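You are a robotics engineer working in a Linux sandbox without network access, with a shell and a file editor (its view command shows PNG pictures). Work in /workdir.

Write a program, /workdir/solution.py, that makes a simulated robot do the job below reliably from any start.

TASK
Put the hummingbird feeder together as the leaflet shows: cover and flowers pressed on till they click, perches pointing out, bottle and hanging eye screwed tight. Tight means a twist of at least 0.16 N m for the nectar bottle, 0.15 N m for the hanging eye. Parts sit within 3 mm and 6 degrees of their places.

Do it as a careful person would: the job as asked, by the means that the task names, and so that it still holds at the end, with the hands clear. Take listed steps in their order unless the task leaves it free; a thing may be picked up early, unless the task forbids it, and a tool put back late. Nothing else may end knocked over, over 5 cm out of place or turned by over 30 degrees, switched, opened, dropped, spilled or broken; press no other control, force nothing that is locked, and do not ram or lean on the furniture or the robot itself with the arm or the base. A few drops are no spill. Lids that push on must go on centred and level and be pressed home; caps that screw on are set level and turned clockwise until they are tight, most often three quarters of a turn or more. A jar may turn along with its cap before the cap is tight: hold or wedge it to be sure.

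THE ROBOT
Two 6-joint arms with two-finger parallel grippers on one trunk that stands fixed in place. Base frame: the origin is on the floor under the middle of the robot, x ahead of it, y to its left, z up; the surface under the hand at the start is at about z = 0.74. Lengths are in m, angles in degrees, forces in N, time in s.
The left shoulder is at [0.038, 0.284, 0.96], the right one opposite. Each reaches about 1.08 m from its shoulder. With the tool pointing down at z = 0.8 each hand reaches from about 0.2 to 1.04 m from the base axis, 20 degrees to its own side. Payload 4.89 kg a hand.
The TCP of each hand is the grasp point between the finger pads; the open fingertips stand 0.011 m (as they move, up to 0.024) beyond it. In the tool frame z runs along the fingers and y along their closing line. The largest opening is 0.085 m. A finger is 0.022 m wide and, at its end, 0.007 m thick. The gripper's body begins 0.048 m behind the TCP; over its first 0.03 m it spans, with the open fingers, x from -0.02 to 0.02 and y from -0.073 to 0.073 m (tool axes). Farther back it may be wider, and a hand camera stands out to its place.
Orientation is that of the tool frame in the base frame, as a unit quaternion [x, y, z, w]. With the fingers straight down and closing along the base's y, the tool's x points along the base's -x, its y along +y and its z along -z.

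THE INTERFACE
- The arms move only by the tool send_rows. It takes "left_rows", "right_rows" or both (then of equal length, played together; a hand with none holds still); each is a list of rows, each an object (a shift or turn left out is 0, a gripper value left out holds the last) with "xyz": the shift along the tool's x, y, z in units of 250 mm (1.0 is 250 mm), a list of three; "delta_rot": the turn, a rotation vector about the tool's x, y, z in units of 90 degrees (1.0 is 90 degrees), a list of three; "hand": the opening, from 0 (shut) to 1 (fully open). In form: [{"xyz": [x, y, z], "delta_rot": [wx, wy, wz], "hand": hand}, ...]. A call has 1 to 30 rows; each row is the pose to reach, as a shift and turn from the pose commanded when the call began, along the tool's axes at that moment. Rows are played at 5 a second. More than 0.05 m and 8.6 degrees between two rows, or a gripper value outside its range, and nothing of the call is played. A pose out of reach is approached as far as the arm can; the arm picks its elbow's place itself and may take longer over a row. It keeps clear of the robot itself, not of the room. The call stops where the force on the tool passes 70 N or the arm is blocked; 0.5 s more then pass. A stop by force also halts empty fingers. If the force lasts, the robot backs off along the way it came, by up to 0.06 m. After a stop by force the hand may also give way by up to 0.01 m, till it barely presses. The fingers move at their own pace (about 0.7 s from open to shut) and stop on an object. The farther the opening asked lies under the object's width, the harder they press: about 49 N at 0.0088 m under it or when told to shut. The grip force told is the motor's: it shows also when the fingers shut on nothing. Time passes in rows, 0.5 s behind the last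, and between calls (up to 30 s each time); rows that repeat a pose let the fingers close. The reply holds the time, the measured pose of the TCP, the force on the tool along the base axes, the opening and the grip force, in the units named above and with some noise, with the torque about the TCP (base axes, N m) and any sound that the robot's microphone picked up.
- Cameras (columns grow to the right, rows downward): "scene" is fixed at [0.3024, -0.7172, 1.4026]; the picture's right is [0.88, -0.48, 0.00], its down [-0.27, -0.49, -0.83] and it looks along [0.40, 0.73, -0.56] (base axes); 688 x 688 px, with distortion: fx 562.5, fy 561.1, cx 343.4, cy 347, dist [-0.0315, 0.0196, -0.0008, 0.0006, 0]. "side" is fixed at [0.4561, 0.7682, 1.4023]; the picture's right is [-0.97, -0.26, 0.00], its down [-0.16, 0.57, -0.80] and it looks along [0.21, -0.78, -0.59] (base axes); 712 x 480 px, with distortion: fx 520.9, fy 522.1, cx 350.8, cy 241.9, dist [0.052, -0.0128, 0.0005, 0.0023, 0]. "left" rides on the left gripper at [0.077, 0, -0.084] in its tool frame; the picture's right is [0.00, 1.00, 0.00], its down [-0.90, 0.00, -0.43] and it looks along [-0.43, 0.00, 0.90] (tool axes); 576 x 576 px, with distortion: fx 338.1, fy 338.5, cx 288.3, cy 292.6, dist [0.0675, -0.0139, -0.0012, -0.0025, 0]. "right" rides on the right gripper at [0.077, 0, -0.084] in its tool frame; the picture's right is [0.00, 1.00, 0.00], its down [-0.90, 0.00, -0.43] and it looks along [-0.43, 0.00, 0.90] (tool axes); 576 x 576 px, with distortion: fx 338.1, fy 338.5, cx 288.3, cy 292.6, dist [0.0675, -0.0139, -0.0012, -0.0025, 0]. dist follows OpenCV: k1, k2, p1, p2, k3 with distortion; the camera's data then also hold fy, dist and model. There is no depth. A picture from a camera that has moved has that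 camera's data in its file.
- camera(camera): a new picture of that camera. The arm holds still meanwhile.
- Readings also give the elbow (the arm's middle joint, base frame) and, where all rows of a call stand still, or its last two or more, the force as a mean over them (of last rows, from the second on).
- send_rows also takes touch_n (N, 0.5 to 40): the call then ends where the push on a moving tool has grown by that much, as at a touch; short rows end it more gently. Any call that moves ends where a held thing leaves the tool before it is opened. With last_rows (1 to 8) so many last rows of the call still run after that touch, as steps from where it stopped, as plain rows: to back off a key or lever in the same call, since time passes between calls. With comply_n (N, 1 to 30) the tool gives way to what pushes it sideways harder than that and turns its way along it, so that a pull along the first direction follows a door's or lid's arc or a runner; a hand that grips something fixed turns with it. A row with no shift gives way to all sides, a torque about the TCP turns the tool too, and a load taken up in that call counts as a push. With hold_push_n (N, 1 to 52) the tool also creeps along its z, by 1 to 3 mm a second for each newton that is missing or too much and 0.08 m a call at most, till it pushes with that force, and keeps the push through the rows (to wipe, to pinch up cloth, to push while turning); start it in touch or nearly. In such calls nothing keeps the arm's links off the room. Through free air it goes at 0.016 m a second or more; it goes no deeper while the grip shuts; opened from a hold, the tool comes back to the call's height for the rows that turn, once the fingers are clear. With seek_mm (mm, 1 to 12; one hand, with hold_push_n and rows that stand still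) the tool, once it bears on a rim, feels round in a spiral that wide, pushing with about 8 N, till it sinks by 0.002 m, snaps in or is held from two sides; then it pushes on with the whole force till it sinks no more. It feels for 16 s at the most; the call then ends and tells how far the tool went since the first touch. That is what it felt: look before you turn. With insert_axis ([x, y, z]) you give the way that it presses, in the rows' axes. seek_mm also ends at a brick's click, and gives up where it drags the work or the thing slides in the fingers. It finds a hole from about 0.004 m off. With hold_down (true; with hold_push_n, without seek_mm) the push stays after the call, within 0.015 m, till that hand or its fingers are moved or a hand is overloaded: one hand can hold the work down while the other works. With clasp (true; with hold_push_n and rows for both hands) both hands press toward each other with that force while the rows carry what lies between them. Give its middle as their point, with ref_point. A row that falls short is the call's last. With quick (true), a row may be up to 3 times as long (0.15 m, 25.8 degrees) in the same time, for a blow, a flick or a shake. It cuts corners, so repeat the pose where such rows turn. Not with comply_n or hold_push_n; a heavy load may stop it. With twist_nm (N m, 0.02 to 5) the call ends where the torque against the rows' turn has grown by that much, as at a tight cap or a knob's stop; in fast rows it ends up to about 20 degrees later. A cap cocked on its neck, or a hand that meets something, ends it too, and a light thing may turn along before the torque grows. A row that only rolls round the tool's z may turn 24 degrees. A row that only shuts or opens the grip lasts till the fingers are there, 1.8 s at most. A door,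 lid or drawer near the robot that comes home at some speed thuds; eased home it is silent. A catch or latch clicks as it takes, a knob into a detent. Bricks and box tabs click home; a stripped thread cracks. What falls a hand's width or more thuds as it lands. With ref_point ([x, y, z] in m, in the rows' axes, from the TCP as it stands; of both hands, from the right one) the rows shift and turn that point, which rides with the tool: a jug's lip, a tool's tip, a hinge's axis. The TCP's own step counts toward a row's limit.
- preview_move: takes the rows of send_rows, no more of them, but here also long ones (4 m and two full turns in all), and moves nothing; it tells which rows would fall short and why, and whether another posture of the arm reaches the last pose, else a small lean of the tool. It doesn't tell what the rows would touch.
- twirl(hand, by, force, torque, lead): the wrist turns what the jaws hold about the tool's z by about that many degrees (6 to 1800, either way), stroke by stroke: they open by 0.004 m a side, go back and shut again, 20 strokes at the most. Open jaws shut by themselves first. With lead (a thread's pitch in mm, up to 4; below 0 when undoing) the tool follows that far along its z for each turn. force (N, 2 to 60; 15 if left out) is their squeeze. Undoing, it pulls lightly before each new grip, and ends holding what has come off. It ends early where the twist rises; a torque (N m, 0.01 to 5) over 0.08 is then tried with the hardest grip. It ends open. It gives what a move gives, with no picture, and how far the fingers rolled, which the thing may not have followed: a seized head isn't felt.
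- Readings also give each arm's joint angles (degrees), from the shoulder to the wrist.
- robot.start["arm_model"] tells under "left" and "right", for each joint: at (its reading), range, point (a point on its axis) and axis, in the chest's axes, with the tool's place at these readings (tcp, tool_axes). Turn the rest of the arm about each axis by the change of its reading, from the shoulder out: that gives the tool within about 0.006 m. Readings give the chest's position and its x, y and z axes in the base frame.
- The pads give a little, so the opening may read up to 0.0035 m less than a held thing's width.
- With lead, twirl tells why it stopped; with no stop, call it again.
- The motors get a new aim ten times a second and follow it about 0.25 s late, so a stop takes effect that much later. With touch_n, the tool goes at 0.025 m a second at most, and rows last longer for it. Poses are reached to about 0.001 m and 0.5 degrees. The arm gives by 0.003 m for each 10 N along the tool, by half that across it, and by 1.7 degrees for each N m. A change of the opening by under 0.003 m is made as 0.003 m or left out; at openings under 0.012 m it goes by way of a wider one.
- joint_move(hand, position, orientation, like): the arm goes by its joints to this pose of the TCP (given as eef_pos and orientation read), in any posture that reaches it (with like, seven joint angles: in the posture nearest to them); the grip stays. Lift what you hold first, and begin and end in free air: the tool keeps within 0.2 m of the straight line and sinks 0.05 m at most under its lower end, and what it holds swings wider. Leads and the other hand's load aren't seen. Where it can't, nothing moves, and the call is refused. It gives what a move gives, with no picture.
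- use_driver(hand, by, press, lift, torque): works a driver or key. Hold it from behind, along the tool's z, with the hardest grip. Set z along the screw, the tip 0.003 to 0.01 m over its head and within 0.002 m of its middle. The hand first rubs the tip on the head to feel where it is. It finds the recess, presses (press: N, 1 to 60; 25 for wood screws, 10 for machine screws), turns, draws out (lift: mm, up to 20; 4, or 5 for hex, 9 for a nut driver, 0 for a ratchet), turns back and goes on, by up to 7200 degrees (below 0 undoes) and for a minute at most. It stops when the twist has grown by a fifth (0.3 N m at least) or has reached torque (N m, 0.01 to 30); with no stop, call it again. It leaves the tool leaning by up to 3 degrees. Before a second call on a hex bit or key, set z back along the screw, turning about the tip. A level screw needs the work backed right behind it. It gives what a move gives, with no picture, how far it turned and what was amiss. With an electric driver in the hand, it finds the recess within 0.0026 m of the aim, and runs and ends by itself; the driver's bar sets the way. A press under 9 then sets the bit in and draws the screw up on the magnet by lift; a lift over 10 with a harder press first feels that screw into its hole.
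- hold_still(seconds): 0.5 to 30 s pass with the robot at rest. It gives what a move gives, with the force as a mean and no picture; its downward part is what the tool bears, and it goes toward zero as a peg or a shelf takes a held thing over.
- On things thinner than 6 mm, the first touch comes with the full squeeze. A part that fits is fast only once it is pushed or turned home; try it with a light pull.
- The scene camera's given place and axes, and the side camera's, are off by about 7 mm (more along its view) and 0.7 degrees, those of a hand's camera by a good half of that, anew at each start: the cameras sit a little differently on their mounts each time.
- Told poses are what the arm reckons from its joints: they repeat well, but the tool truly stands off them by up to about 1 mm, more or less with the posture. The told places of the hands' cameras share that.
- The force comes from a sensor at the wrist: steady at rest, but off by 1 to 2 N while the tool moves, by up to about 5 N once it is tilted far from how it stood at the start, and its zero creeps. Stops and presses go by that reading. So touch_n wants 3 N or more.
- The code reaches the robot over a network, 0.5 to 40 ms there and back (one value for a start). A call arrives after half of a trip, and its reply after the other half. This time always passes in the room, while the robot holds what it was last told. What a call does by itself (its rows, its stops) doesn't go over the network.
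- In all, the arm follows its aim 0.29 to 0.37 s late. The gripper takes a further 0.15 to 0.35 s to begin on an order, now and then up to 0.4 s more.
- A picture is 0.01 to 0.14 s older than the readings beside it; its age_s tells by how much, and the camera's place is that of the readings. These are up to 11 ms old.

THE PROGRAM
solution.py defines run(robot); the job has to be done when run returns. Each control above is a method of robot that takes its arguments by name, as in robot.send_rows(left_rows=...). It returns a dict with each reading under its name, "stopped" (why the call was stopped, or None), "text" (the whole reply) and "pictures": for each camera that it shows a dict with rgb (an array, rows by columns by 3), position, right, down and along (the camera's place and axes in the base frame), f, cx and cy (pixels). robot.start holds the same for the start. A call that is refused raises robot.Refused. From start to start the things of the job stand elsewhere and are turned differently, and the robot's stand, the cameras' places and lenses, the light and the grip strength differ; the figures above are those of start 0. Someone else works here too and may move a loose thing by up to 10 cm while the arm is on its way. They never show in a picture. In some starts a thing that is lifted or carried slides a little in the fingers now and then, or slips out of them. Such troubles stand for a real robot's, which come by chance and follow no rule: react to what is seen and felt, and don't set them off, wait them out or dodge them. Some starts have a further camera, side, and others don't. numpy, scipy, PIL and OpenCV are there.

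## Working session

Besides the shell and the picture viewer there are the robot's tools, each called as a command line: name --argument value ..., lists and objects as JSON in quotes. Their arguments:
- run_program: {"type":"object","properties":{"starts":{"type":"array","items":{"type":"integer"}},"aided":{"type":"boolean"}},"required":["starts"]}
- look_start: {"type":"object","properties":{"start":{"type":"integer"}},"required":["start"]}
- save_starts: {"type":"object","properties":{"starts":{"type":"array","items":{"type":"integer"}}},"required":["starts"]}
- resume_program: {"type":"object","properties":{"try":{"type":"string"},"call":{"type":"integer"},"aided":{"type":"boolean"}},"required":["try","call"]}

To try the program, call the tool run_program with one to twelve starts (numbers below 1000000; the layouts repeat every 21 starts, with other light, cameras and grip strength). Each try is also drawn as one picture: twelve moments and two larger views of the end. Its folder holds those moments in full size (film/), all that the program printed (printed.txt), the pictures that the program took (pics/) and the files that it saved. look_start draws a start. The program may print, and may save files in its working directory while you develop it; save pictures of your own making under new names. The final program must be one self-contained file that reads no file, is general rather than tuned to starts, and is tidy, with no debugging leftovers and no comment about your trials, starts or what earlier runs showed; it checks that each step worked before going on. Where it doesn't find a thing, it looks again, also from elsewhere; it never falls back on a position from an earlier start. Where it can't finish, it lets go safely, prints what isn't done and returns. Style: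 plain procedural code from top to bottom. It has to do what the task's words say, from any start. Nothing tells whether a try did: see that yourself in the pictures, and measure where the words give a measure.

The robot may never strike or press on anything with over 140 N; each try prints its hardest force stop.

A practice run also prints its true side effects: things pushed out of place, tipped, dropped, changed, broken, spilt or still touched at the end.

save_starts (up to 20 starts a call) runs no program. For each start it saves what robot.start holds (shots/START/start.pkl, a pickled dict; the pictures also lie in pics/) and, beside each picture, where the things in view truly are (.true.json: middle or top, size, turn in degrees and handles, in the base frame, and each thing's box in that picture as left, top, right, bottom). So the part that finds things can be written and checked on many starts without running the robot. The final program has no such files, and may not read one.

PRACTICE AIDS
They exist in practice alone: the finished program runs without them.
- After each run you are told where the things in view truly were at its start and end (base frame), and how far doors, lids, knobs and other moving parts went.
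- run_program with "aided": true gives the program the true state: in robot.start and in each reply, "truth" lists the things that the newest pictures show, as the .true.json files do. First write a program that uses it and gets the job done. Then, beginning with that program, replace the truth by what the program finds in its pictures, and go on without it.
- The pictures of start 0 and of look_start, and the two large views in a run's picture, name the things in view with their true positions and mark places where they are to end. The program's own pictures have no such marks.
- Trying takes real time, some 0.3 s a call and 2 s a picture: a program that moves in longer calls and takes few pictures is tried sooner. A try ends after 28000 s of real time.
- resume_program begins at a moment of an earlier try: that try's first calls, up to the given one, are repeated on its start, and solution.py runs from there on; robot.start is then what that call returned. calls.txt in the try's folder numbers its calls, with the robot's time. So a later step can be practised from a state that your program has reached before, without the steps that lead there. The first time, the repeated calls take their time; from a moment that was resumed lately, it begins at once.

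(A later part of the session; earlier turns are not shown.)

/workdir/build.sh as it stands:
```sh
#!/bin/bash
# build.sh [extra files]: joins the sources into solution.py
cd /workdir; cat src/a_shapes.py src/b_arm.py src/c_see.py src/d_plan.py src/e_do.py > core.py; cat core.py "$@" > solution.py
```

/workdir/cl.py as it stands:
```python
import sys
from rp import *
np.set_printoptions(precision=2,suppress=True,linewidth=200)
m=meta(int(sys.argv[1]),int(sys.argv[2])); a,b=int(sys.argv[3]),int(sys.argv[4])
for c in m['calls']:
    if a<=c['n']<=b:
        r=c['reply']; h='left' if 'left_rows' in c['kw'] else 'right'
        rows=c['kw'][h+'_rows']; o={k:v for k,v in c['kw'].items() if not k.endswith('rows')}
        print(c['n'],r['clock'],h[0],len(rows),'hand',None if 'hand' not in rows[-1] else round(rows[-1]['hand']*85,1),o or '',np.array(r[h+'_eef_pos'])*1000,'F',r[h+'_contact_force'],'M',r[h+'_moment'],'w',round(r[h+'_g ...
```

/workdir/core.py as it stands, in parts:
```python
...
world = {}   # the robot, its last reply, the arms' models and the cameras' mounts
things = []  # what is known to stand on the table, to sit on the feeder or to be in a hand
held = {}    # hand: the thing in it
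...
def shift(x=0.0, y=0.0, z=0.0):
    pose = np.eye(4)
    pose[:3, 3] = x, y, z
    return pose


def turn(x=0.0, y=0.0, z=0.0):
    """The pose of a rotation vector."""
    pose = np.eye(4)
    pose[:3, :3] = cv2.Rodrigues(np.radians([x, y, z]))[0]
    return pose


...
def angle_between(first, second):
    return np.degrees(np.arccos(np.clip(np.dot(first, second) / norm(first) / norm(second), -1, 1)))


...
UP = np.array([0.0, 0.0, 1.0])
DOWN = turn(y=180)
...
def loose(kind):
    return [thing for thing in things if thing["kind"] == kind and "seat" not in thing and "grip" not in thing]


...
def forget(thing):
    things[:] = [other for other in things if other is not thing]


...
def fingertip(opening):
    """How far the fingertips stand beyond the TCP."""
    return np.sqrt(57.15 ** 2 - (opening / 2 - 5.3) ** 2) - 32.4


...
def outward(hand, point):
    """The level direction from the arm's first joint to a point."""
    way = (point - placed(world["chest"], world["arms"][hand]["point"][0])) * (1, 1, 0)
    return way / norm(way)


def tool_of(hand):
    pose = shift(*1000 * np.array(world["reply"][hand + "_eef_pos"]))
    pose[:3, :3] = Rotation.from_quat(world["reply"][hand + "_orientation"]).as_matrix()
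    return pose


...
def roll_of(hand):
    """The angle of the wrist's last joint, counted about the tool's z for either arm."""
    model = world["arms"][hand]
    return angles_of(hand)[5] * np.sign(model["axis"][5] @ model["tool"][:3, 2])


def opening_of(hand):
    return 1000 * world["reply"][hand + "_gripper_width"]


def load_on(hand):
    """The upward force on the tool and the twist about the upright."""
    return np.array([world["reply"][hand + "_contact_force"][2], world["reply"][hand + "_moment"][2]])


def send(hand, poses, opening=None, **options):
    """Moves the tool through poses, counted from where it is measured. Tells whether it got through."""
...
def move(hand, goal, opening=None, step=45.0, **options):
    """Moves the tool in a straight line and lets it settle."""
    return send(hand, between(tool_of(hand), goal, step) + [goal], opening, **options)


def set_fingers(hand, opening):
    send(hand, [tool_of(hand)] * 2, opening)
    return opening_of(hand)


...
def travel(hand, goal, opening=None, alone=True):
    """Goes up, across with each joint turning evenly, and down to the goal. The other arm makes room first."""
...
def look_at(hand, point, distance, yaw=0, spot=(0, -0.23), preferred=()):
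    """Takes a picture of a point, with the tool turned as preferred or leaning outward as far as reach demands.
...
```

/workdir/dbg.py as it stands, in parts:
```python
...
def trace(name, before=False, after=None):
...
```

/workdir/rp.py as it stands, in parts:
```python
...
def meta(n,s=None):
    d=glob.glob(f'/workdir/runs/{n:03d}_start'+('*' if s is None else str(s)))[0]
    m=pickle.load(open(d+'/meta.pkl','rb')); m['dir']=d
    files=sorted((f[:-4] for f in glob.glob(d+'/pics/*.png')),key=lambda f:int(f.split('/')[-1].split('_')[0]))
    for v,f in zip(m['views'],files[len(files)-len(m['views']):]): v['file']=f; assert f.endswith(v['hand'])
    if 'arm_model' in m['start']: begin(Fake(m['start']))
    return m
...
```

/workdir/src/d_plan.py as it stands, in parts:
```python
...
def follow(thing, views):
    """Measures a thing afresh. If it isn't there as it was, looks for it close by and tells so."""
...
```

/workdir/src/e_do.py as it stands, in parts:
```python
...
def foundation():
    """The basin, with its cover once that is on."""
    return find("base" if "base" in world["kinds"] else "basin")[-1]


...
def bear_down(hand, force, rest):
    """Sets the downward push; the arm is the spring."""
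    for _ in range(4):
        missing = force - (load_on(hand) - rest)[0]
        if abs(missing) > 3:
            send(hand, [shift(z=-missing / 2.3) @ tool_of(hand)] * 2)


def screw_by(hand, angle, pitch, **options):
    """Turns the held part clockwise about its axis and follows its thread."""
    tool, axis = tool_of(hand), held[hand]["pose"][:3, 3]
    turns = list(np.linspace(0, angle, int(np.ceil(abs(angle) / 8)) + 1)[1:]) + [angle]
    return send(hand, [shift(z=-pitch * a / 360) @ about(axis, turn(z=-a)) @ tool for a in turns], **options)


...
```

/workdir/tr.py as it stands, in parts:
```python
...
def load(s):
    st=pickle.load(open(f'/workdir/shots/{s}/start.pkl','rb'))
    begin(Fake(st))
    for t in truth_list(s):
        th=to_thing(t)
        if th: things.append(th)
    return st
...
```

```bash
cd /workdir; python - <<'E'
from rp import *
m=meta(40,45)
for v in m['views'][-4:]:
    print(v['n'])
    for t in v['truth']:
        if 'holder' not in t['name'] and 'leaf' not in t['name']: print('  ',t['name'],t['centre'],t['tilt'],t['yaw'],{k:x for k,x in t.items() if k not in('name','centre','tilt','yaw','size','box','boxes')})
E
python cl.py 40 45 357 366; python cl.py 40 45 378 392
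```

```text
350
   nectar basin [0.565, -0.07, 0.754] 0 -133.0 {'foot_top_z': [0.74, 0.768]}
   perch [0.602, 0.011, 0.772] 6 65.0 {'foot_top_z': [0.755, 0.788]}
   perch [0.527, -0.15, 0.772] 6 -115.0 {'foot_top_z': [0.755, 0.788]}
   perch [0.484, -0.032, 0.772] 6 155.0 {'foot_top_z': [0.755, 0.788]}
   perch [0.645, -0.108, 0.772] 6 -25.0 {'foot_top_z': [0.755, 0.788]}
   ant moat [0.564, -0.07, 0.892] 0 -159.0 {'foot_top_z': [0.884, 0.9]}
   feeder cover [0.565, -0.07, 0.773] 0 -115.0 {'foot_top_z': [0.759, 0.787]}
   feeding flower [0.524, -0.051, 0.775] 0 17.0 {'foot_top_z': [0.764, 0.787]}
   feeding flower [0.584, -0.029, 0.775] 0 -123.0 {'foot_top_z': [0.764, 0.787]}
   feeding flower [0.545, -0.111, 0.775] 0 79.0 {'foot_top_z': [0.764, 0.787]}
   feeding flower [0.605, -0.089, 0.775] 0 179.0 {'foot_top_z': [0.764, 0.787]}
   nectar bottle [0.565, -0.07, 0.834] 0 -111.0 {'foot_top_z': [0.771, 0.897]}
   hanging eye [0.622, -0.113, 0.963] 2 140.0 {'foot_top_z': [0.94, 0.985]}
355
   nectar basin [0.565, -0.07, 0.754] 0 -133.0 {'foot_top_z': [0.74, 0.768]}
   perch [0.602, 0.011, 0.772] 6 65.0 {'foot_top_z': [0.755, 0.788]}
   perch [0.527, -0.15, 0.772] 6 -115.0 {'foot_top_z': [0.755, 0.788]}
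   perch [0.484, -0.032, 0.772] 6 155.0 {'foot_top_z': [0.755, 0.788]}
   perch [0.645, -0.108, 0.772] 6 -25.0 {'foot_top_z': [0.755, 0.788]}
   ant moat [0.564, -0.07, 0.892] 0 -159.0 {'foot_top_z': [0.884, 0.9]}
   feeder cover [0.565, -0.07, 0.773] 0 -115.0 {'foot_top_z': [0.759, 0.787]}
   feeding flower [0.524, -0.051, 0.775] 0 17.0 {'foot_top_z': [0.764, 0.787]}
   feeding flower [0.584, -0.029, 0.775] 0 -123.0 {'foot_top_z': [0.764, 0.787]}
   feeding flower [0.545, -0.111, 0.775] 0 79.0 {'foot_top_z': [0.764, 0.787]}
   feeding flower [0.605, -0.089, 0.775] 0 179.0 {'foot_top_z': [0.764, 0.787]}
   nectar bottle [0.565, -0.07, 0.834] 0 -111.0 {'foot_top_z': [0.771, 0.897]}
   hanging eye [0.623, -0.116, 0.962] 3 141.0 {'foot_top_z': [0.94, 0.985]}
421
   nectar basin [0.565, -0.071, 0.754] 0 -133.0 {'foot_top_z': [0.74, 0.768]}
   perch [0.6, 0.01, 0.771] 6 66.0 {'foot_top_z': [0.755, 0.788]}
   perch [0.529, -0.153, 0.771] 6 -114.0 {'foot_top_z': [0.755, 0.788]}
   perch [0.483, -0.036, 0.771] 6 156.0 {'foot_top_z': [0.755, 0.788]}
   perch [0.646, -0.107, 0.771] 6 -24.0 {'foot_top_z': [0.755, 0.788]}
   ant moat [0.565, -0.071, 0.892] 0 -158.0 {'foot_top_z': [0.884, 0.9]}
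   feeder cover [0.565, -0.071, 0.773] 0 -114.0 {'foot_top_z': [0.759, 0.787]}
   feeding flower [0.524, -0.053, 0.775] 0 19.0 {'foot_top_z': [0.764, 0.787]}
   feeding flower [0.583, -0.03, 0.775] 0 -122.0 {'foot_top_z': [0.764, 0.787]}
   feeding flower [0.547, -0.112, 0.775] 0 80.0 {'foot_top_z': [0.764, 0.787]}
   feeding flower [0.606, -0.089, 0.775] 0 -180.0 {'foot_top_z': [0.764, 0.787]}
   nectar bottle [0.565, -0.071, 0.834] 0 -110.0 {'foot_top_z': [0.771, 0.897]}
   hanging eye [0.565, -0.071, 0.91] 0 134.0 {'foot_top_z': [0.888, 0.932]}
423
   nectar basin [0.565, -0.071, 0.754] 0 -133.0 {'foot_top_z': [0.74, 0.768]}
   perch [0.6, 0.01, 0.771] 6 66.0 {'foot_top_z': [0.755, 0.788]}
   perch [0.529, -0.153, 0.771] 6 -114.0 {'foot_top_z': [0.755, 0.788]}
   perch [0.483, -0.036, 0.771] 6 156.0 {'foot_top_z': [0.755, 0.788]}
   perch [0.646, -0.107, 0.771] 6 -24.0 {'foot_top_z': [0.755, 0.788]}
   ant moat [0.565, -0.071, 0.892] 0 -158.0 {'foot_top_z': [0.884, 0.9]}
   feeder cover [0.565, -0.071, 0.773] 0 -114.0 {'foot_top_z': [0.759, 0.787]}
   feeding flower [0.524, -0.053, 0.775] 0 19.0 {'foot_top_z': [0.764, 0.787]}
   feeding flower [0.583, -0.03, 0.775] 0 -122.0 {'foot_top_z': [0.764, 0.787]}
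   feeding flower [0.547, -0.112, 0.775] 0 80.0 {'foot_top_z': [0.764, 0.787]}
   feeding flower [0.606, -0.089, 0.775] 0 -180.0 {'foot_top_z': [0.764, 0.787]}
   nectar bottle [0.565, -0.071, 0.834] 0 -110.0 {'foot_top_z': [0.771, 0.897]}
   hanging eye [0.565, -0.071, 0.91] 0 134.0 {'foot_top_z': [0.888, 0.932]}
357 695.3 l 17 hand None {'touch_n': 4} [565.5 -71.  939.6] F [-0.7, 0.4, 1.1] M [-0.16, -0.24, 0.01] w 6.9 42.4 roll -6.6 stopped in row 14 (left hand): the force on the to
358 696.4 l 2 hand None  [565.1 -70.9 939.3] F [-4.4, 3.6, 19.0] M [-0.08, -0.14, 0.02] w 6.9 41.9 roll -6.6 
359 700.3 l 16 hand None {'twist_nm': 0.08} [566.8 -70.3 938.6] F [0.8, 3.9, 16.5] M [-0.1, 0.09, 0.02] w 6.9 41.7 roll -125.3 
360 701.4 l 2 hand None  [565.8 -70.4 938.7] F [0.7, 0.8, 3.0] M [-0.12, -0.14, 0.01] w 6.9 41.7 roll -125.2 
361 703.1 l 2 hand 42.0  [565.1 -70.9 936.9] F [0.0, 0.2, 0.4] M [-0.05, -0.01, 0.0] w 42.2 0.1 roll -125.1 
362 706.4 l 13 hand None  [565.1 -70.9 938.8] F [-0.3, 0.3, 0.1] M [-0.05, -0.05, -0.01] w 42.2 0.0 roll 54.7 
363 708.1 l 2 hand 0.0  [565.1 -70.8 938.8] F [-0.7, 0.6, 0.4] M [-0.04, -0.09, -0.01] w 6.9 40.8 roll 54.7 
364 709.2 l 2 hand None  [565.1 -70.5 938.5] F [-3.3, 3.6, 18.6] M [0.02, 0.11, -0.02] w 6.9 41.9 roll 54.6 
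365 717.9 l 24 hand None {'twist_nm': 0.08} [565.9 -70.7 937.8] F [3.0, 0.4, 17.0] M [-0.11, -0.02, 0.02] w 6.9 41.4 roll -124.8 
366 719.0 l 2 hand None  [564.4 -70.6 938. ] F [0.8, 1.1, 2.6] M [-0.14, -0.15, 0.01] w 6.9 41.6 roll -124.7 
378 750.0 l 24 hand None {'twist_nm': 0.08} [565.5 -71.  937.8] F [1.1, 3.1, 17.7] M [-0.15, 0.06, 0.01] w 6.9 42.2 roll -124.9 
379 751.0 l 2 hand None  [564.2 -71.1 938. ] F [1.4, 1.2, 2.9] M [-0.2, -0.06, 0.02] w 6.9 41.7 roll -124.9 
380 752.7 l 2 hand 42.0  [564.1 -70.9 936.7] F [0.0, 0.1, 0.3] M [-0.02, 0.0, -0.02] w 42.2 0.1 roll -125.4 
381 756.0 l 13 hand None  [564.5 -70.9 937.8] F [-0.4, 0.5, 0.1] M [-0.08, -0.07, -0.02] w 42.2 0.1 roll 54.7 
382 757.7 l 2 hand 0.0  [564.4 -70.9 937.8] F [-0.6, 0.7, 0.1] M [-0.05, -0.08, -0.02] w 6.9 41.7 roll 54.7 
383 758.8 l 2 hand None  [564.4 -70.7 937.6] F [-3.1, 3.4, 16.5] M [-0.03, 0.09, -0.02] w 6.9 42.1 roll 54.7 
384 759.9 l 2 hand None  [564.4 -70.8 937.6] F [-3.7, 3.5, 20.5] M [0.02, 0.12, -0.02] w 6.9 41.5 roll 54.7 
385 768.6 l 24 hand None {'twist_nm': 0.08} [565.3 -71.2 937. ] F [-6.5, 3.5, 20.8] M [0.03, 0.11, 0.01] w 6.9 41.5 roll -124.9 
386 769.7 l 2 hand None  [565.3 -71.  937.1] F [-1.3, 0.3, 2.5] M [-0.13, -0.06, -0.02] w 6.9 41.9 roll -124.9 
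387 771.4 l 2 hand 42.0  [565.2 -71.  936.2] F [-0.6, 0.7, 0.2] M [-0.12, -0.07, 0.01] w 42.2 0.1 roll -124.9 
388 774.7 l 13 hand None  [565.1 -71.1 938.4] F [0.1, 0.3, 0.0] M [-0.06, 0.02, -0.01] w 42.2 0.1 roll 55.0 
389 776.6 l 2 hand 0.0  [565.1 -71.1 938.4] F [0.2, 0.3, 0.1] M [-0.07, 0.02, 0.0] w 6.9 41.9 roll 55.0 
390 777.7 l 2 hand None  [565.2 -71.2 938.3] F [-2.6, 2.8, 18.5] M [0.03, 0.2, 0.0] w 6.9 41.6 roll 55.0 
391 784.8 l 24 hand None {'twist_nm': 0.08} [565.8 -71.  938. ] F [0.5, 2.7, 17.6] M [-0.12, -0.01, 0.01] w 6.9 42.1 roll -124.9 
392 785.9 l 2 hand None  [565.1 -70.7 937.9] F [0.4, 0.7, 2.5] M [-0.14, -0.2, 0.0] w 6.9 41.7 roll -124.8 
```

```bash
cd /workdir; python cl.py 27 6 340 356; sed -n 250,262p runs/027_start6/trace.txt | cut -c1-160; ls runs/040_start45/pics | tail -5; ls runs/040_start45/film
```

```text
340 710.4 r 2 hand None  [595.6 110.8 863.7] F [-5.0, 6.1, 32.0] M [-0.17, -0.12, 0.0] w 56.1 50.0 roll 175.4 
341 711.4 r 2 hand None  [595.6 110.7 862.6] F [-7.6, 3.9, 45.5] M [-0.19, -0.02, 0.01] w 56.1 49.6 roll 175.3 
342 712.5 r 2 hand None  [596.  111.  859.8] F [-6.0, 6.3, 45.2] M [-0.12, -0.02, 0.01] w 56.1 49.5 roll 175.3 
343 713.5 r 2 hand None  [596.  110.9 857.5] F [-6.3, 6.7, 45.4] M [-0.18, -0.07, 0.01] w 56.1 50.0 roll 175.3 
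344 714.6 r 2 hand None  [596.2 111.  854.4] F [-6.4, 6.7, 45.7] M [-0.2, -0.06, 0.02] w 56.1 49.7 roll 175.3 
345 715.4 r 30 hand None {'twist_nm': 0.08} [596.2 111.  854.3] F [-6.2, 6.5, 45.5] M [-0.17, -0.04, 0.01] w 56.1 50.1 roll 175.3 
346 716.5 r 2 hand None  [596.2 110.9 854.4] F [-4.8, 7.7, 37.7] M [-0.12, -0.13, 0.0] w 56.1 49.8 roll 175.3 
347 717.5 r 2 hand None  [596.2 110.9 853.9] F [-8.3, 5.0, 53.4] M [-0.24, 0.0, 0.03] w 56.1 50.0 roll 175.3 
348 718.6 r 2 hand None  [596.2 110.9 853.8] F [-8.5, 4.0, 57.2] M [-0.21, 0.14, 0.0] w 56.1 49.7 roll 175.3 
349 719.4 r 30 hand None {'twist_nm': 0.08} [596.2 110.9 853.8] F [-6.3, 6.1, 55.7] M [0.03, 0.25, -0.01] w 56.1 50.2 roll 175.7 
350 720.5 r 2 hand None  [598.4 108.6 853.6] F [-5.0, 6.1, 43.0] M [-0.24, -0.25, 0.04] w 56.1 49.9 roll 175.7 
351 721.5 r 2 hand None  [598.6 108.6 853.5] F [-3.6, 0.8, 58.6] M [0.01, 0.44, -0.06] w 56.1 50.0 roll 175.7 
352 722.6 r 2 hand None  [598.6 108.6 853.4] F [-1.1, -0.6, 61.4] M [-0.19, 0.07, -0.01] w 56.1 50.0 roll 175.6 
353 723.4 r 30 hand None {'twist_nm': 0.08} [598.9 108.5 853.4] F [-4.1, 3.1, 59.9] M [0.26, 0.4, -0.06] w 56.1 50.0 roll 175.6 
354 724.5 r 2 hand None  [599.3 108.2 853.4] F [-1.8, 1.6, 52.2] M [-0.24, -0.14, 0.03] w 56.1 49.7 roll 175.6 
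355 725.5 r 2 hand None  [599.4 108.1 853.4] F [1.3, 1.0, 46.9] M [-0.08, -0.03, -0.05] w 56.1 49.2 roll 175.6 
356 726.5 r 2 hand None  [599.5 108.  853.4] F [-8.1, 5.3, 61.3] M [-0.83, -0.84, 0.02] w 56.1 49.5 roll 175.6 
[300|654s]   take right <bottle [ 578.7 -125.1  885.5] z[-0.01, -0.71, 0.7]> 56 -> True opening 56.1
[303|657s]   measure_grip bottle moved [0.8 0.5 1.8] [-0.1  1.6 -0.1] [0.72, 0.7]  err[-1.1  0.8  0.3] tilt45 yaw90.0
[303|657s]  /hand_over -> right 
[303|657s] /pick -> right 
[303|657s] insert right
[306|664s]  measure_grip bottle moved [-0.1  0.1 -1. ] [-0.  -0.2  0.1] [0.74, 0.69]  err[-0.9  0.2  1.2] tilt0 yaw142.0
[306|664s]  follow <base [593.1 109.9 763.5] z[-0.0, 0.0, 1.0]> #1 -> True like[0.96, 0.73] err[0.1 0.9 0. ] tilt0 yaw130.0
[308|670s]  lower right [593.1 109.9 771. ] 23 1.20 -> 6.80 load[0.4, 0.04]
[308|670s] /insert -> [ 0.  0. 31.] 
[308|670s] screw_tight right
[311|678s]  screw_by right 107.90 3.20 -> True load[20.0, 0.07] z870.8 roll91
[314|684s]  screw_by right 216.30 3.20 -> True load[22.3, 0.06] z870.1 roll175
[318|688s]  screw_by right 230.00 3.20 -> True load[30.0, 0.04] z870.0 roll175
402_left.png
471_left.json
471_left.png
474_left.json
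474_left.png
00_0s.png
01_44s.png
02_80s.png
03_118s.png
04_148s.png
05_214s.png
06_269s.png
07_373s.png
08_462s.png
09_645s.png
10_756s.png
11_851s.png
```

```bash
cd /workdir; cat x6.py; cat tr.py | head -40; tail -8 runs/040_start45/calls.txt; grep -n "snap" runs/040_start45/trace.txt; python cl.py 40 45 94 104
```

```text
import pickle
def state():
    r = world["robot"].camera(camera="side")
    b = [t for t in r["truth"] if t["name"] == "feeder cover"]
    ps = [t for t in r["truth"] if t["name"] == "perch"]
    if len(ps) < 4 or not b:
        r = world["robot"].camera(camera="scene")
        b += [t for t in r["truth"] if t["name"] == "feeder cover"]
        ps += [t for t in r["truth"] if t["name"] == "perch"]
    out = []
    for perch in mounted("perch"):
        at = middle_of("perch", perch["pose"])
        t = [t for t in ps if norm(np.array(t["centre"]) * 1000 - at) < 30]
        out.append(f'{int((t[0]["yaw"] - b[0]["yaw"] + 45) % 90 - 45)}/{t[0]["tilt"]}' if t and b else "?")
    return " ".join(out)
def start(run_name, call):
    w, th, hl = pickle.load(open(f"/workdir/runs/{run_name}/meta.pkl", "rb"))["states"][call]
    return w, th
def trial(hand, k, twist, back=0.0, radial=0.0, dz=0.0, wait=8):
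    base = foundation()
    perch = mounted("perch")[k]
    def tools():
        pose = perch["pose"] @ inv(SAG)
        options = [pose @ turn(z=y) @ leaning_pinch(12, 16, 11, lean) for y in (0, 180) for lean in (-15, 15, -25, 25)]
        options = [t for t in options if t[:3, 2] @ pose[:3, 0] < 0]
        best = min(options, key=lambda t: posture(hand, t) + strain(hand, t, backed(t, 45), 12, 26, obstacles(perch)))
        return pose, pose @ SAG @ inv(pose) @ best
    pose, tool = tools()
    travel(hand, backed(tool, 55), 26)
    follow(base, [look(hand)])
    pose, tool = tools()
    move(hand, backed(tool, 20))
    move(hand, tool, step=4.0)
    set_fingers(hand, 0)
    rest = load_on(hand)
    level = shift(*pose[:3, 0] * radial + dz * UP) @ pose @ about((0, 0, 8), turn(y=-back)) @ inv(pose @ SAG) @ tool
    send(hand, between(tool_of(hand), level, 0.6, 2.0) + [about(pose[:3, 3], turn(z=a)) @ level for a in list(np.linspace(0, twist, 6)[1:]) + [twist]])
    load = load_on(hand) - rest
    a = state()
    set_fingers(hand, 21)
    move(hand, backed(tool, 55), step=10.0)
    b = state()
    world["reply"] = world["robot"].hold_still(seconds=wait)
    print(f"k{k} {twist} {back} {radial} {dz} {load.round(2).tolist()} | {a} | {b} | {state()}", flush=True)
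def setup(robot):
    w, th = start("030_start17", 350)
    world.update(w); things[:] = th; world["robot"] = robot; world["reply"] = robot.hold_still(seconds=0.5); world["clicked"] = False
    for t in loose("eye"): forget(t)
    base = foundation()
    follow(base, look_at("left", base["pose"][:3, 3] + 30 * UP, 280, 0, (0, 0)))
def run(robot):
    setup(robot)
    for twist, back, radial, dz in ((-7, 0, 0, 0), (7, 0, 0, 0), (-9, 0, 0, -0.7), (-7, 2, 0, -0.4), (-7, 0, -1, -0.4)):
        for k in range(4):
            trial("left", k, twist, back, radial, dz)
# helpers for offline tests: truth -> things
import json,pickle,numpy as np
import core
from core import *
NAMES={'nectar basin':'basin','feeder cover':'cover','feeding flower':'flower','perch':'perch','nectar bottle':'bottle','ant moat':'moat','hanging eye':'eye','flower holder':'flower holder','bottle holder':'bottle holder'}
def truth_list(s):
    seen={}
    for c in ('scene','side','left','right'):
        try: d=json.load(open(f'/workdir/shots/{s}/pics/000_{c}.true.json'))
        except FileNotFoundError: continue
        for t in d['things']: seen[(t['name'],tuple(t['centre']))]=t
    return list(seen.values())
def to_thing(t):
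    k=NAMES.get(t['name'])
    if k is None: return None
    c=np.array(t['centre'])*1000
    if k=='bottle': pose=turn(z=t['yaw'])@turn(y=90)
    elif k=='eye': pose=turn(z=t['yaw']-90)@turn(y=98)@turn(z=90)
    elif k=='flower' and t['tilt']>5: pose=turn(z=t['yaw'])@turn(y=t['tilt'])
    else: pose=turn(z=t['yaw'])
    pose=shift(*c-middle_of(k,pose))@pose
    low=placed(pose,SKIN[k])[:,2].min()
    if k not in('bottle',): pose=shift(z=TABLE-low)@pose
    return {'kind':k,'pose':pose}
class Fake:
    class Refused(Exception): pass
    def __init__(s,start): s.start=start
def load(s):
    st=pickle.load(open(f'/workdir/shots/{s}/start.pkl','rb'))
    begin(Fake(st))
    for t in truth_list(s):
        th=to_thing(t)
        if th: things.append(th)
    return st
if __name__=='__main__':
    from collections import Counter
    for s in range(21):
        load(s);print(s,dict(Counter(t['kind'] for t in things)), set(t['name'] for t in truth_list(s))-set(NAMES))
417 835.2 s send_rows
418 836.7 s send_rows
419 838.2 s send_rows
420 840.5 s send_rows
421 840.5 s camera
422 845.7 s send_rows
423 845.7 s camera
424 850.8 s send_rows
71:[99|190s]     !! None ['heard: snap']
96:[123|237s]     !! None ['heard: snap']
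115:[143|278s]     !! None ['heard: snap']
132:[161|308s]     !! None ['heard: snap']
149:[179|338s]     !! None ['heard: snap']
94 182.8 l 4 hand None  [561.2 -69.2 842.4] F [-0.3, 0.0, -0.5] M [-0.03, -0.04, -0.02] w 47.2 0.0 roll -26.4 
95 184.3 l 4 hand 46.0  [561.4 -69.3 814.6] F [-0.4, 0.3, 0.6] M [-0.07, -0.05, 0.0] w 46.9 0.0 roll -26.9 
96 187.6 l 12 hand None {'touch_n': 5} [561.8 -69.8 793.9] F [0.0, 0.1, 1.5] M [-0.06, 0.01, 0.0] w 47.2 0.0 roll -26.7 stopped in row 12 (left hand): the force on the to
97 189.4 l 2 hand None  [561.7 -70.3 793.6] F [-0.1, 0.4, 9.3] M [-0.04, 0.09, 0.01] w 46.5 1.3 roll -26.8 
98 190.5 l 2 hand None  [561.7 -70.2 793.4] F [-1.3, 1.4, 16.5] M [-0.05, 0.14, 0.01] w 47.2 3.7 roll -26.8 
99 192.2 l 2 hand None  [561.5 -70.3 792.8] F [-4.0, 3.6, 23.4] M [-0.02, 0.18, 0.02] w 44.9 5.4 roll -26.8 
100 193.4 l 5 hand None  [561.4 -69.9 819.2] F [-0.3, 0.4, -0.1] M [-0.05, -0.01, -0.01] w 46.5 0.1 roll -26.8 stopped in row 4 (left hand): the held thing left 
101 196.4 l 11 hand 85.0  [590.3 -69.1 870.2] F [-0.8, 0.3, 0.0] M [-0.07, -0.11, 0.0] w 85.1 0.1 roll 31.9 
103 200.2 l 15 hand 85.0  [745.  134.5 892.4] F [-0.6, -0.3, -0.1] M [0.04, -0.1, 0.0] w 85.1 0.1 roll -87.6 
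```

```bash
cd /workdir; cat > x7.py <<'E'

import pickle
def notes():
    return [l for l in world["reply"]["text"].splitlines() if "heard" in l]
def state():
    out = []
    for cam in ("scene",):
        r = world["robot"].camera(camera=cam)
        out += [(t["name"][-6:], t["foot_top_z"][0], t["tilt"]) for t in r["truth"] if "holder" not in t["name"] and "leaf" not in t["name"]]
    return out
def run(robot):
    w, th, hl = pickle.load(open("/workdir/runs/040_start45/meta.pkl", "rb"))["states"][330]
    world.update(w); things[:] = th; world["robot"] = robot; world["reply"] = robot.hold_still(seconds=0.5); world["clicked"] = False
    for t in loose("eye"): forget(t)
    base = foundation()
    follow(base, look_at("left", base["pose"][:3, 3] + 30 * UP, 280, 0, (0, 0)))
    hand = "left"
    tool = shift(*base["pose"][:3, 3] + (148 + 21 + fingertip(8)) * UP) @ turn(z=134 - 180) @ DOWN
    print(state())
    travel(hand, shift(z=60) @ tool, 42)
    move(hand, tool, step=5.0, touch_n=8)
    print("opening", set_fingers(hand, 0), load_on(hand))
    world["reply"] = robot.hold_still(seconds=1); print("rest", load_on(hand))
    for dz in (3, 6, 12):
        move(hand, shift(z=dz) @ tool, step=1.0); print(notes())
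        world["reply"] = robot.hold_still(seconds=1); print(dz, load_on(hand), state())
    move(hand, tool, step=1.0); print(notes())
    rest = load_on(hand)
    for f in (15, 25, 35, 45, 55):
        send(hand, [shift(z=-4.2) @ tool_of(hand)] * 2); print(world["reply"][hand + "_contact_force"], notes())
    send(hand, [shift(z=21) @ tool_of(hand)] * 2); print(world["reply"][hand + "_contact_force"], notes())
    move(hand, shift(z=12) @ tool_of(hand), step=1.0); print(notes())
    world["reply"] = robot.hold_still(seconds=1); print(load_on(hand), state())
    move(hand, shift(z=-12) @ tool_of(hand), step=1.0); print(notes())
    set_fingers(hand, 42)
    move(hand, shift(z=60) @ tool_of(hand))
E
./build.sh x7.py
```

```text
(no output)
```

resume_program --try "040_start45" --call 424 --aided true

```text
start 45: the program ran to its end; ended at 898 s after 30 calls; force stops 0; side effects: none; picture: runs/044_start45/film.png
truly, at the start (base frame, m): nectar basin middle [0.919, -0.015, 0.754], turned -82.0 degrees; perch middle [0.777, 0.427, 0.754], turned -35.0 degrees; perch middle [0.718, -0.017, 0.754], turned -41.0 degrees; perch middle [0.647, 0.255, 0.754], turned -164.0 degrees; perch middle [0.868, 0.419, 0.754], turned -5.0 degrees; ant moat middle [0.884, -0.325, 0.748], turned 166.0 degrees; feeder cover middle [0.806, 0.231, 0.754], turned -74.0 degrees; feeding flower middle [0.74, 0.104, 0.751], turned 35.0 degrees; feeding flower middle [0.67, -0.268, 0.751], turned -147.0 degrees; feeding flower middle [0.668, 0.083, 0.751], turned 80.0 degrees; feeding flower middle [0.808, -0.019, 0.751], turned 169.0 degrees; nectar bottle middle [0.604, -0.281, 0.768], turned 10.0 degrees; hanging eye middle [0.838, -0.157, 0.747],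 turned 137.0 degrees; flower holder middle [0.755, -0.215, 0.747], turned -90.0 degrees
truly, at the end (base frame, m): nectar basin middle [0.564, -0.072, 0.754], turned -133.0 degrees; perch middle [0.599, 0.01, 0.773], turned 66.0 degrees; perch middle [0.528, -0.153, 0.773], turned -114.0 degrees; perch middle [0.482, -0.036, 0.773], turned 156.0 degrees; perch middle [0.645, -0.108, 0.773], turned -24.0 degrees; ant moat middle [0.564, -0.072, 0.893], turned -158.0 degrees; feeder cover middle [0.564, -0.072, 0.774], turned -114.0 degrees; feeding flower middle [0.523, -0.054, 0.777], turned 19.0 degrees; feeding flower middle [0.582, -0.031, 0.777], turned -122.0 degrees; feeding flower middle [0.546, -0.113, 0.777], turned 80.0 degrees; feeding flower middle [0.605, -0.09, 0.777], turned -180.0 degrees; nectar bottle middle [0.564, -0.072, 0.835], turned -110.0 degrees; hanging eye middle [0.564, -0.072, 0.911], turned 134.0 degrees; flower holder middle [0.755, -0.215, 0.747], turned -90.0 degrees
[(' basin', 0.74, 0), ('perch', 0.755, 6), ('perch', 0.755, 6), ('perch', 0.755, 6), ('perch', 0.755, 6), ('t moat', 0.884, 0), (' cover', 0.759, 0), ('flower', 0.764, 0), ('flower', 0.764, 0), ('flower', 0.764, 0), ('flower', 0.764, 0), ('bottle', 0.771, 0), ('ng eye', 0.888, 0)]
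opening 6.8999999999999995 [0. 0.]
rest [ 0.   -0.01]
[]
3 [-1.7  -0.01] [(' basin', 0.74, 0), ('perch', 0.757, 6), ('perch', 0.757, 6), ('perch', 0.758, 6), ('perch', 0.756, 7), ('t moat', 0.886, 0), (' cover', 0.761, 0), ('flower', 0.766, 0), ('flower', 0.766, 0), ('flower', 0.766, 0), ('flower', 0.766, 0), ('bottle', 0.773, 0), ('ng eye', 0.89, 0)]
[]
6 [-1.9  -0.01] [(' basin', 0.74, 0), ('perch', 0.761, 6), ('perch', 0.761, 6), ('perch', 0.762, 6), ('perch', 0.76, 7), ('t moat', 0.89, 0), (' cover', 0.765, 0), ('flower', 0.771, 0), ('flower', 0.77, 0), ('flower', 0.77, 0), ('flower', 0.77, 0), ('bottle', 0.777, 0), ('ng eye', 0.894, 0)]
[]
12 [-2.3  -0.02] [(' basin', 0.74, 0), ('perch', 0.767, 6), ('perch', 0.768, 6), ('perch', 0.767, 6), ('perch', 0.768, 6), ('t moat', 0.897, 0), (' cover', 0.772, 0), ('flower', 0.777, 0), ('flower', 0.777, 0), ('flower', 0.777, 0), ('flower', 0.777, 0), ('bottle', 0.784, 0), ('ng eye', 0.901, 0)]
[]
[-1.7, 0.5, 10.4] []
[-1.3, 1.2, 18.4] []
[-1.1, 1.2, 25.2] []
[-2.6, 1.9, 33.4] []
[-3.7, 3.1, 41.3] []
[0.1, 0.7, -0.3] []
[]
[-2.1  -0.01] [(' basin', 0.74, 0), ('perch', 0.766, 6), ('perch', 0.766, 6), ('perch', 0.767, 6), ('perch', 0.766, 7), ('t moat', 0.896, 0), (' cover', 0.77, 0), ('flower', 0.776, 0), ('flower', 0.776, 0), ('flower', 0.776, 0), ('flower', 0.775, 0), ('bottle', 0.783, 0), ('ng eye', 0.9, 0)]
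[]
```

```bash
cd /workdir; cat > x8.py <<'E'

import pickle
def notes():
    return [l for l in world["reply"]["text"].splitlines() if "heard" in l]
def show(tag):
    r = world["reply"]
    print(tag, tool_of("left")[:3, 3].round(1), r["left_contact_force"], r["left_moment"], round(roll_of("left")), r["stopped"] or "", notes(), flush=True)
def run(robot):
    w, th, hl = pickle.load(open("/workdir/runs/040_start45/meta.pkl", "rb"))["states"][330]
    world.update(w); things[:] = th; world["robot"] = robot; world["reply"] = robot.start; world["clicked"] = False
    hand = "left"
    eye = loose("eye")[0]
    eye["pose"] = shift(564.8, -70.9, 892.5); eye["grip"] = inv(tool_of(hand)) @ eye["pose"]; eye["width"] = 6.9; held[hand] = eye
    show("start")
    for k in range(22):
        screw_by(hand, 8, 1.0); show(k)
E
./build.sh x8.py; python - <<'E'
from rp import *
import glob
np.set_printoptions(precision=2,suppress=True,linewidth=200)
for d in sorted(glob.glob('runs/0[34]0_start*')):
    n,s=int(d[5:8]),int(d.split('start')[1])
    m=meta(n,s)
    tr=open(d+'/trace.txt').read().splitlines()
    spans=[];a=None
    for l in tr:
        if '] ' in l and 'screw_tight' in l:
            k=int(l[1:l.index('|')])
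            if '/screw' in l: spans.append((a,k))
            else: a=k
    snaps=[c for c in m['calls'] if 'snap' in c['reply']['text']]
    h=lambda c:'left' if 'left_rows' in c['kw'] else 'right'
    out=[]
    for a,b in spans:
        cs=[c for c in m['calls'] if a<c['n']<=b]
        free=[c for c in cs if c['reply'][h(c)+'_gripper_width']>0.04 and c['reply'][h(c)+'_finger_force']<1]
        if not free: continue
        F0=np.mean([c['reply'][h(c)+'_contact_force'] for c in free],0); M0=np.mean([c['reply'][h(c)+'_moment'] for c in free],0)
        best=(0,)
        for c in cs:
            F=np.array(c['reply'][h(c)+'_contact_force'])-F0; M=np.array(c['reply'][h(c)+'_moment'])-M0
            T=M+np.cross([0,0,c['reply'][h(c)+'_eef_pos'][2]-0.759],F)
            if norm(T[:2])>best[0]: best=(round(norm(T[:2]),2),c['n'],F.round(1).tolist())
        out.append(best)
    print(n,s,'snapF',[c['reply'][h(c)+'_contact_force'][2] for c in snaps[:1]],out)
E
```

```text
30 11 snapF [30.4] [(np.float64(0.6), 316, [2.7, 0.5, 18.6]), (np.float64(0.97), 421, [4.2, -0.2, 16.3])]
30 12 snapF [32.3] [(np.float64(0.6), 334, [-5.4, 2.3, 21.3]), (np.float64(1.0), 418, [-5.8, 1.9, 19.3])]
30 14 snapF [26.7] [(np.float64(0.6), 285, [-7.6, 2.8, 33.6]), (np.float64(1.1), 338, [2.9, -1.9, 16.6])]
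30 16 snapF [36.6] [(np.float64(0.71), 277, [-6.4, 0.3, 21.3]), (np.float64(1.14), 373, [4.8, -1.6, 20.9])]
30 17 snapF [23.1] [(np.float64(0.64), 293, [3.7, 1.4, 17.5]), (np.float64(1.0), 380, [3.1, -2.1, 20.1])]
30 18 snapF [36.7] [(np.float64(0.95), 351, [-9.4, 3.2, 38.1]), (np.float64(1.08), 462, [5.9, -0.5, 18.2])]
30 19 snapF [34.7] [(np.float64(0.86), 267, [-4.4, -2.6, 16.4]), (np.float64(1.06), 369, [3.4, -1.6, 19.4])]
30 20 snapF [28.4] [(np.float64(0.54), 269, [-4.4, -0.2, 21.0]), (np.float64(1.35), 434, [-7.3, 3.8, 36.1])]
30 25 snapF [38.3] [(np.float64(0.93), 319, [-4.6, 1.1, 20.1]), (np.float64(1.01), 406, [-4.3, 2.9, 18.6])]
30 28 snapF [21.2] [(np.float64(0.6), 277, [0.0, 4.2, 17.4]), (np.float64(0.69), 420, [-3.5, 4.0, 30.2])]
30 31 snapF [35.5] [(np.float64(0.58), 287, [3.2, 1.2, 18.6])]
30 34 snapF [22.2] [(np.float64(0.61), 263, [-4.0, 4.1, 19.0]), (np.float64(0.94), 343, [-3.7, 3.7, 18.9])]
40 39 snapF [21.3] [(np.float64(0.6), 350, [-5.2, 1.8, 20.4]), (np.float64(1.09), 505, [-5.8, 2.9, 32.3])]
40 41 snapF [26.1] [(np.float64(0.65), 313, [-7.3, 4.0, 32.9]), (np.float64(0.97), 374, [-4.4, 2.9, 19.1])]
40 42 snapF [33.4] [(np.float64(0.77), 287, [-2.5, 3.3, 20.5]), (np.float64(1.08), 383, [-4.8, 3.5, 22.0])]
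40 43 snapF [16.3] [(np.float64(1.0), 301, [-11.6, 1.9, 40.8]), (np.float64(1.18), 395, [-7.4, 0.8, 23.0])]
40 44 snapF [22.3] [(np.float64(0.48), 323, [-4.8, 5.3, 29.6]), (np.float64(1.05), 398, [-3.2, 5.0, 20.0])]
40 45 snapF [23.4] [(np.float64(0.65), 264, [-6.4, 1.3, 21.6]), (np.float64(1.09), 403, [3.4, 4.4, 18.0])]
40 47 snapF [] []
40 48 snapF [29.9] [(np.float64(0.55), 299, [-5.7, -5.6, 29.8]), (np.float64(0.96), 381, [2.0, 4.0, 19.5])]
40 50 snapF [37.4] [(np.float64(0.6), 310, [-7.3, 2.6, 32.3]), (np.float64(1.07), 382, [4.3, 1.1, 17.3])]
40 51 snapF [25.8] [(np.float64(0.78), 303, [-7.0, -5.3, 36.1]), (np.float64(1.09), 364, [4.3, -1.3, 21.2])]
40 52 snapF [27.3] [(np.float64(1.05), 264, [-6.3, 0.8, 21.2]), (np.float64(1.05), 380, [5.3, 1.3, 19.4])]
40 54 snapF [28.7] [(np.float64(0.48), 302, [-4.5, 1.7, 19.0]), (np.float64(1.26), 466, [-6.8, 3.6, 36.1])]
```

resume_program --try "040_start45" --call 371 --aided true

```text
start 45: the program ran to its end; ended at 752 s after 22 calls; force stops 0; side effects: hf eye is still touched; picture: runs/045_start45/film.png
truly, at the start (base frame, m): nectar basin middle [0.919, -0.015, 0.754], turned -82.0 degrees; perch middle [0.777, 0.427, 0.754], turned -35.0 degrees; perch middle [0.718, -0.017, 0.754], turned -41.0 degrees; perch middle [0.647, 0.255, 0.754], turned -164.0 degrees; perch middle [0.868, 0.419, 0.754], turned -5.0 degrees; ant moat middle [0.884, -0.325, 0.748], turned 166.0 degrees; feeder cover middle [0.806, 0.231, 0.754], turned -74.0 degrees; feeding flower middle [0.74, 0.104, 0.751], turned 35.0 degrees; feeding flower middle [0.67, -0.268, 0.751], turned -147.0 degrees; feeding flower middle [0.668, 0.083, 0.751], turned 80.0 degrees; feeding flower middle [0.808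, -0.019, 0.751], turned 169.0 degrees; nectar bottle middle [0.604, -0.281, 0.768], turned 10.0 degrees; hanging eye middle [0.838, -0.157, 0.747], turned 137.0 degrees; flower holder middle [0.755, -0.215, 0.747], turned -90.0 degrees
truly, at the end (base frame, m): nectar basin middle [0.567, -0.07, 0.754], turned -139.0 degrees; perch middle [0.612, 0.007, 0.772], turned 59.0 degrees; perch middle [0.522, -0.146, 0.771], turned -121.0 degrees; perch middle [0.491, -0.024, 0.772], turned 149.0 degrees; perch middle [0.644, -0.115, 0.771], turned -31.0 degrees; ant moat middle [0.567, -0.07, 0.892], turned -165.0 degrees; feeder cover middle [0.567, -0.07, 0.773], turned -121.0 degrees; feeding flower middle [0.528, -0.047, 0.775], turned 12.0 degrees; feeding flower middle [0.59, -0.031, 0.775], turned -129.0 degrees; feeding flower middle [0.544, -0.108, 0.775], turned 73.0 degrees; feeding flower middle [0.606, -0.093, 0.775], turned 173.0 degrees; nectar bottle middle [0.567, -0.07, 0.834], turned -117.0 degrees; hanging eye middle [0.567, -0.07, 0.913], turned 26.0 degrees; flower holder middle [0.755, -0.215, 0.747], turned -90.0 degrees; bottle holder middle [0.94, -0.16, 0.753], turned -90.0 degrees
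start [564.2 -70.8 937.7] [-3.2, 3.2, 20.8] [0.02, 0.12, -0.02] -55  []
0 [564.3 -70.8 937.7] [-3.6, 3.4, 20.6] [0.02, 0.15, 0.0] -47  []
1 [564.4 -70.6 937.6] [-5.1, 1.9, 20.8] [0.03, 0.16, 0.01] -39  []
2 [564.4 -70.6 937.6] [-4.8, 1.7, 20.7] [0.03, 0.18, 0.01] -31  []
3 [564.5 -70.8 937.6] [-4.8, 1.7, 20.8] [-0.06, 0.05, 0.0] -23  []
4 [564.5 -70.6 937.6] [-5.2, 1.4, 21.0] [0.06, 0.13, 0.01] -15  []
5 [564.5 -70.6 937.5] [-4.9, 1.3, 21.3] [0.08, 0.17, 0.0] -7  []
6 [564.6 -70.7 937.5] [-5.5, 1.5, 21.1] [-0.09, -0.04, 0.01] 1  []
7 [564.4 -70.7 937.5] [-5.1, 1.6, 21.3] [-0.07, 0.24, 0.0] 9  []
8 [564.5 -70.7 937.5] [-5.4, 1.6, 20.8] [0.01, 0.1, 0.02] 17  []
9 [564.6 -70.6 937.5] [-5.1, 1.0, 20.9] [0.07, 0.13, 0.0] 25  []
10 [564.6 -70.7 937.4] [-5.7, 1.4, 20.8] [0.04, 0.08, 0.02] 33  []
11 [564.6 -70.7 937.4] [-5.7, 1.8, 21.4] [-0.01, 0.08, 0.02] 41  []
12 [564.6 -70.7 937.4] [-5.8, 1.5, 20.9] [0.03, 0.08, 0.02] 49  []
13 [564.6 -70.7 937.4] [-5.5, 1.4, 21.3] [0.06, 0.13, 0.03] 57  []
14 [564.8 -70.5 937.3] [-6.5, 2.5, 21.4] [0.03, 0.09, 0.01] 65  []
15 [565.3 -70.4 937.3] [-5.4, 2.9, 20.8] [-0.04, 0.07, 0.01] 73  []
16 [565.3 -70.6 937.4] [-5.9, 2.5, 21.2] [-0.21, -0.03, 0.02] 81  []
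17 [566.3 -70.5 937.2] [-5.0, 4.2, 20.9] [-0.12, -0.02, 0.01] 89  []
18 [566.2 -70.5 937.1] [-4.2, 3.2, 20.9] [0.04, 0.08, 0.02] 97  []
19 [566.2 -70.5 937.1] [-3.6, 3.1, 21.1] [0.03, 0.15, 0.01] 105  []
20 [566.2 -70.5 937.1] [-3.8, 3.3, 21.1] [0.02, 0.13, 0.03] 113  []
21 [566.8 -70.6 937.2] [-3.9, 5.0, 21.5] [0.03, 0.16, 0.01] 121  []
```

```bash
cd /workdir; cat > x8.py <<'E'

import pickle
def notes():
    return [l for l in world["reply"]["text"].splitlines() if "heard" in l]
def show(tag):
    r = world["reply"]; t = tool_of("left")
    F = np.array(r["left_contact_force"]) - F0; M = np.array(r["left_moment"]) - M0
    T = M + np.cross([0, 0, 0.178], F)
    print(tag, t[:3, 3].round(1), "lean", round(angle_between(t[:3, 2], -UP), 1), F.round(1), M.round(2), "T", round(norm(T[:2]), 2), round(roll_of("left")), r["clock"], (r["stopped"] or "")[:60], notes(), flush=True)
def state():
    r = world["robot"].camera(camera="scene")
    print([(t["name"][-6:], t["foot_top_z"][0], t["tilt"], t["yaw"]) for t in r["truth"] if t["name"] in ("nectar basin", "feeder cover", "hanging eye")])
F0, M0 = np.array([-0.3, 0.6, 0.3]), np.array([-0.08, -0.07, -0.01])
def run(robot):
    w, th, hl = pickle.load(open("/workdir/runs/040_start45/meta.pkl", "rb"))["states"][330]
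    world.update(w); things[:] = th; world["robot"] = robot; world["reply"] = robot.start; world["clicked"] = False
    hand = "left"
    eye = loose("eye")[0]
    eye["pose"] = shift(564.8, -70.9, 892.5); eye["grip"] = inv(tool_of(hand)) @ eye["pose"]; eye["width"] = 6.9; held[hand] = eye
    show("start"); state()
    send(hand, [shift(z=8.5) @ tool_of(hand)] * 2); show("off")
    try:
        send(hand, [tool_of(hand)] * 4, hold_push_n=20, comply_n=1); show("push+comply")
        for k in range(4):
            send(hand, [tool_of(hand) @ turn(z=a) for a in np.r_[np.linspace(7.5, 45, 6), 45]], hold_push_n=20, comply_n=1, twist_nm=0.08); show(k)
        state()
    except robot.Refused as e:
        print("refused", e)
    out = outward(hand, tool_of(hand)[:3, 3])
    rest = np.array([0.3, 0])
    for push in (20, 30, 42):
        bear_down(hand, push, rest); show(f"push {push}")
        n = 0
        for n in range(1, 5):
            send(hand, [shift(*0.7 * out) @ tool_of(hand)] * 2); show("  out")
            if notes(): break
        popped = notes()
        send(hand, [shift(*-0.7 * n * out) @ tool_of(hand)] * 2); show("  back")
        if popped: break
    state()
    def level(push):
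        for _ in range(3):
            F = np.array(world["reply"]["left_contact_force"]) - F0
            send(hand, [shift(F[0] / 6, F[1] / 6, (F[2] - push) / 2.3) @ tool_of(hand)] * 2)
            if notes(): print(notes())
    for push in (0, 20, 35, 48, 60):
        level(push); show(f"level {push}")
    level(0); state()
    move(hand, shift(z=6) @ tool_of(hand), step=1.0); show("up"); state()
E
./build.sh x8.py
```

```text
(no output)
```

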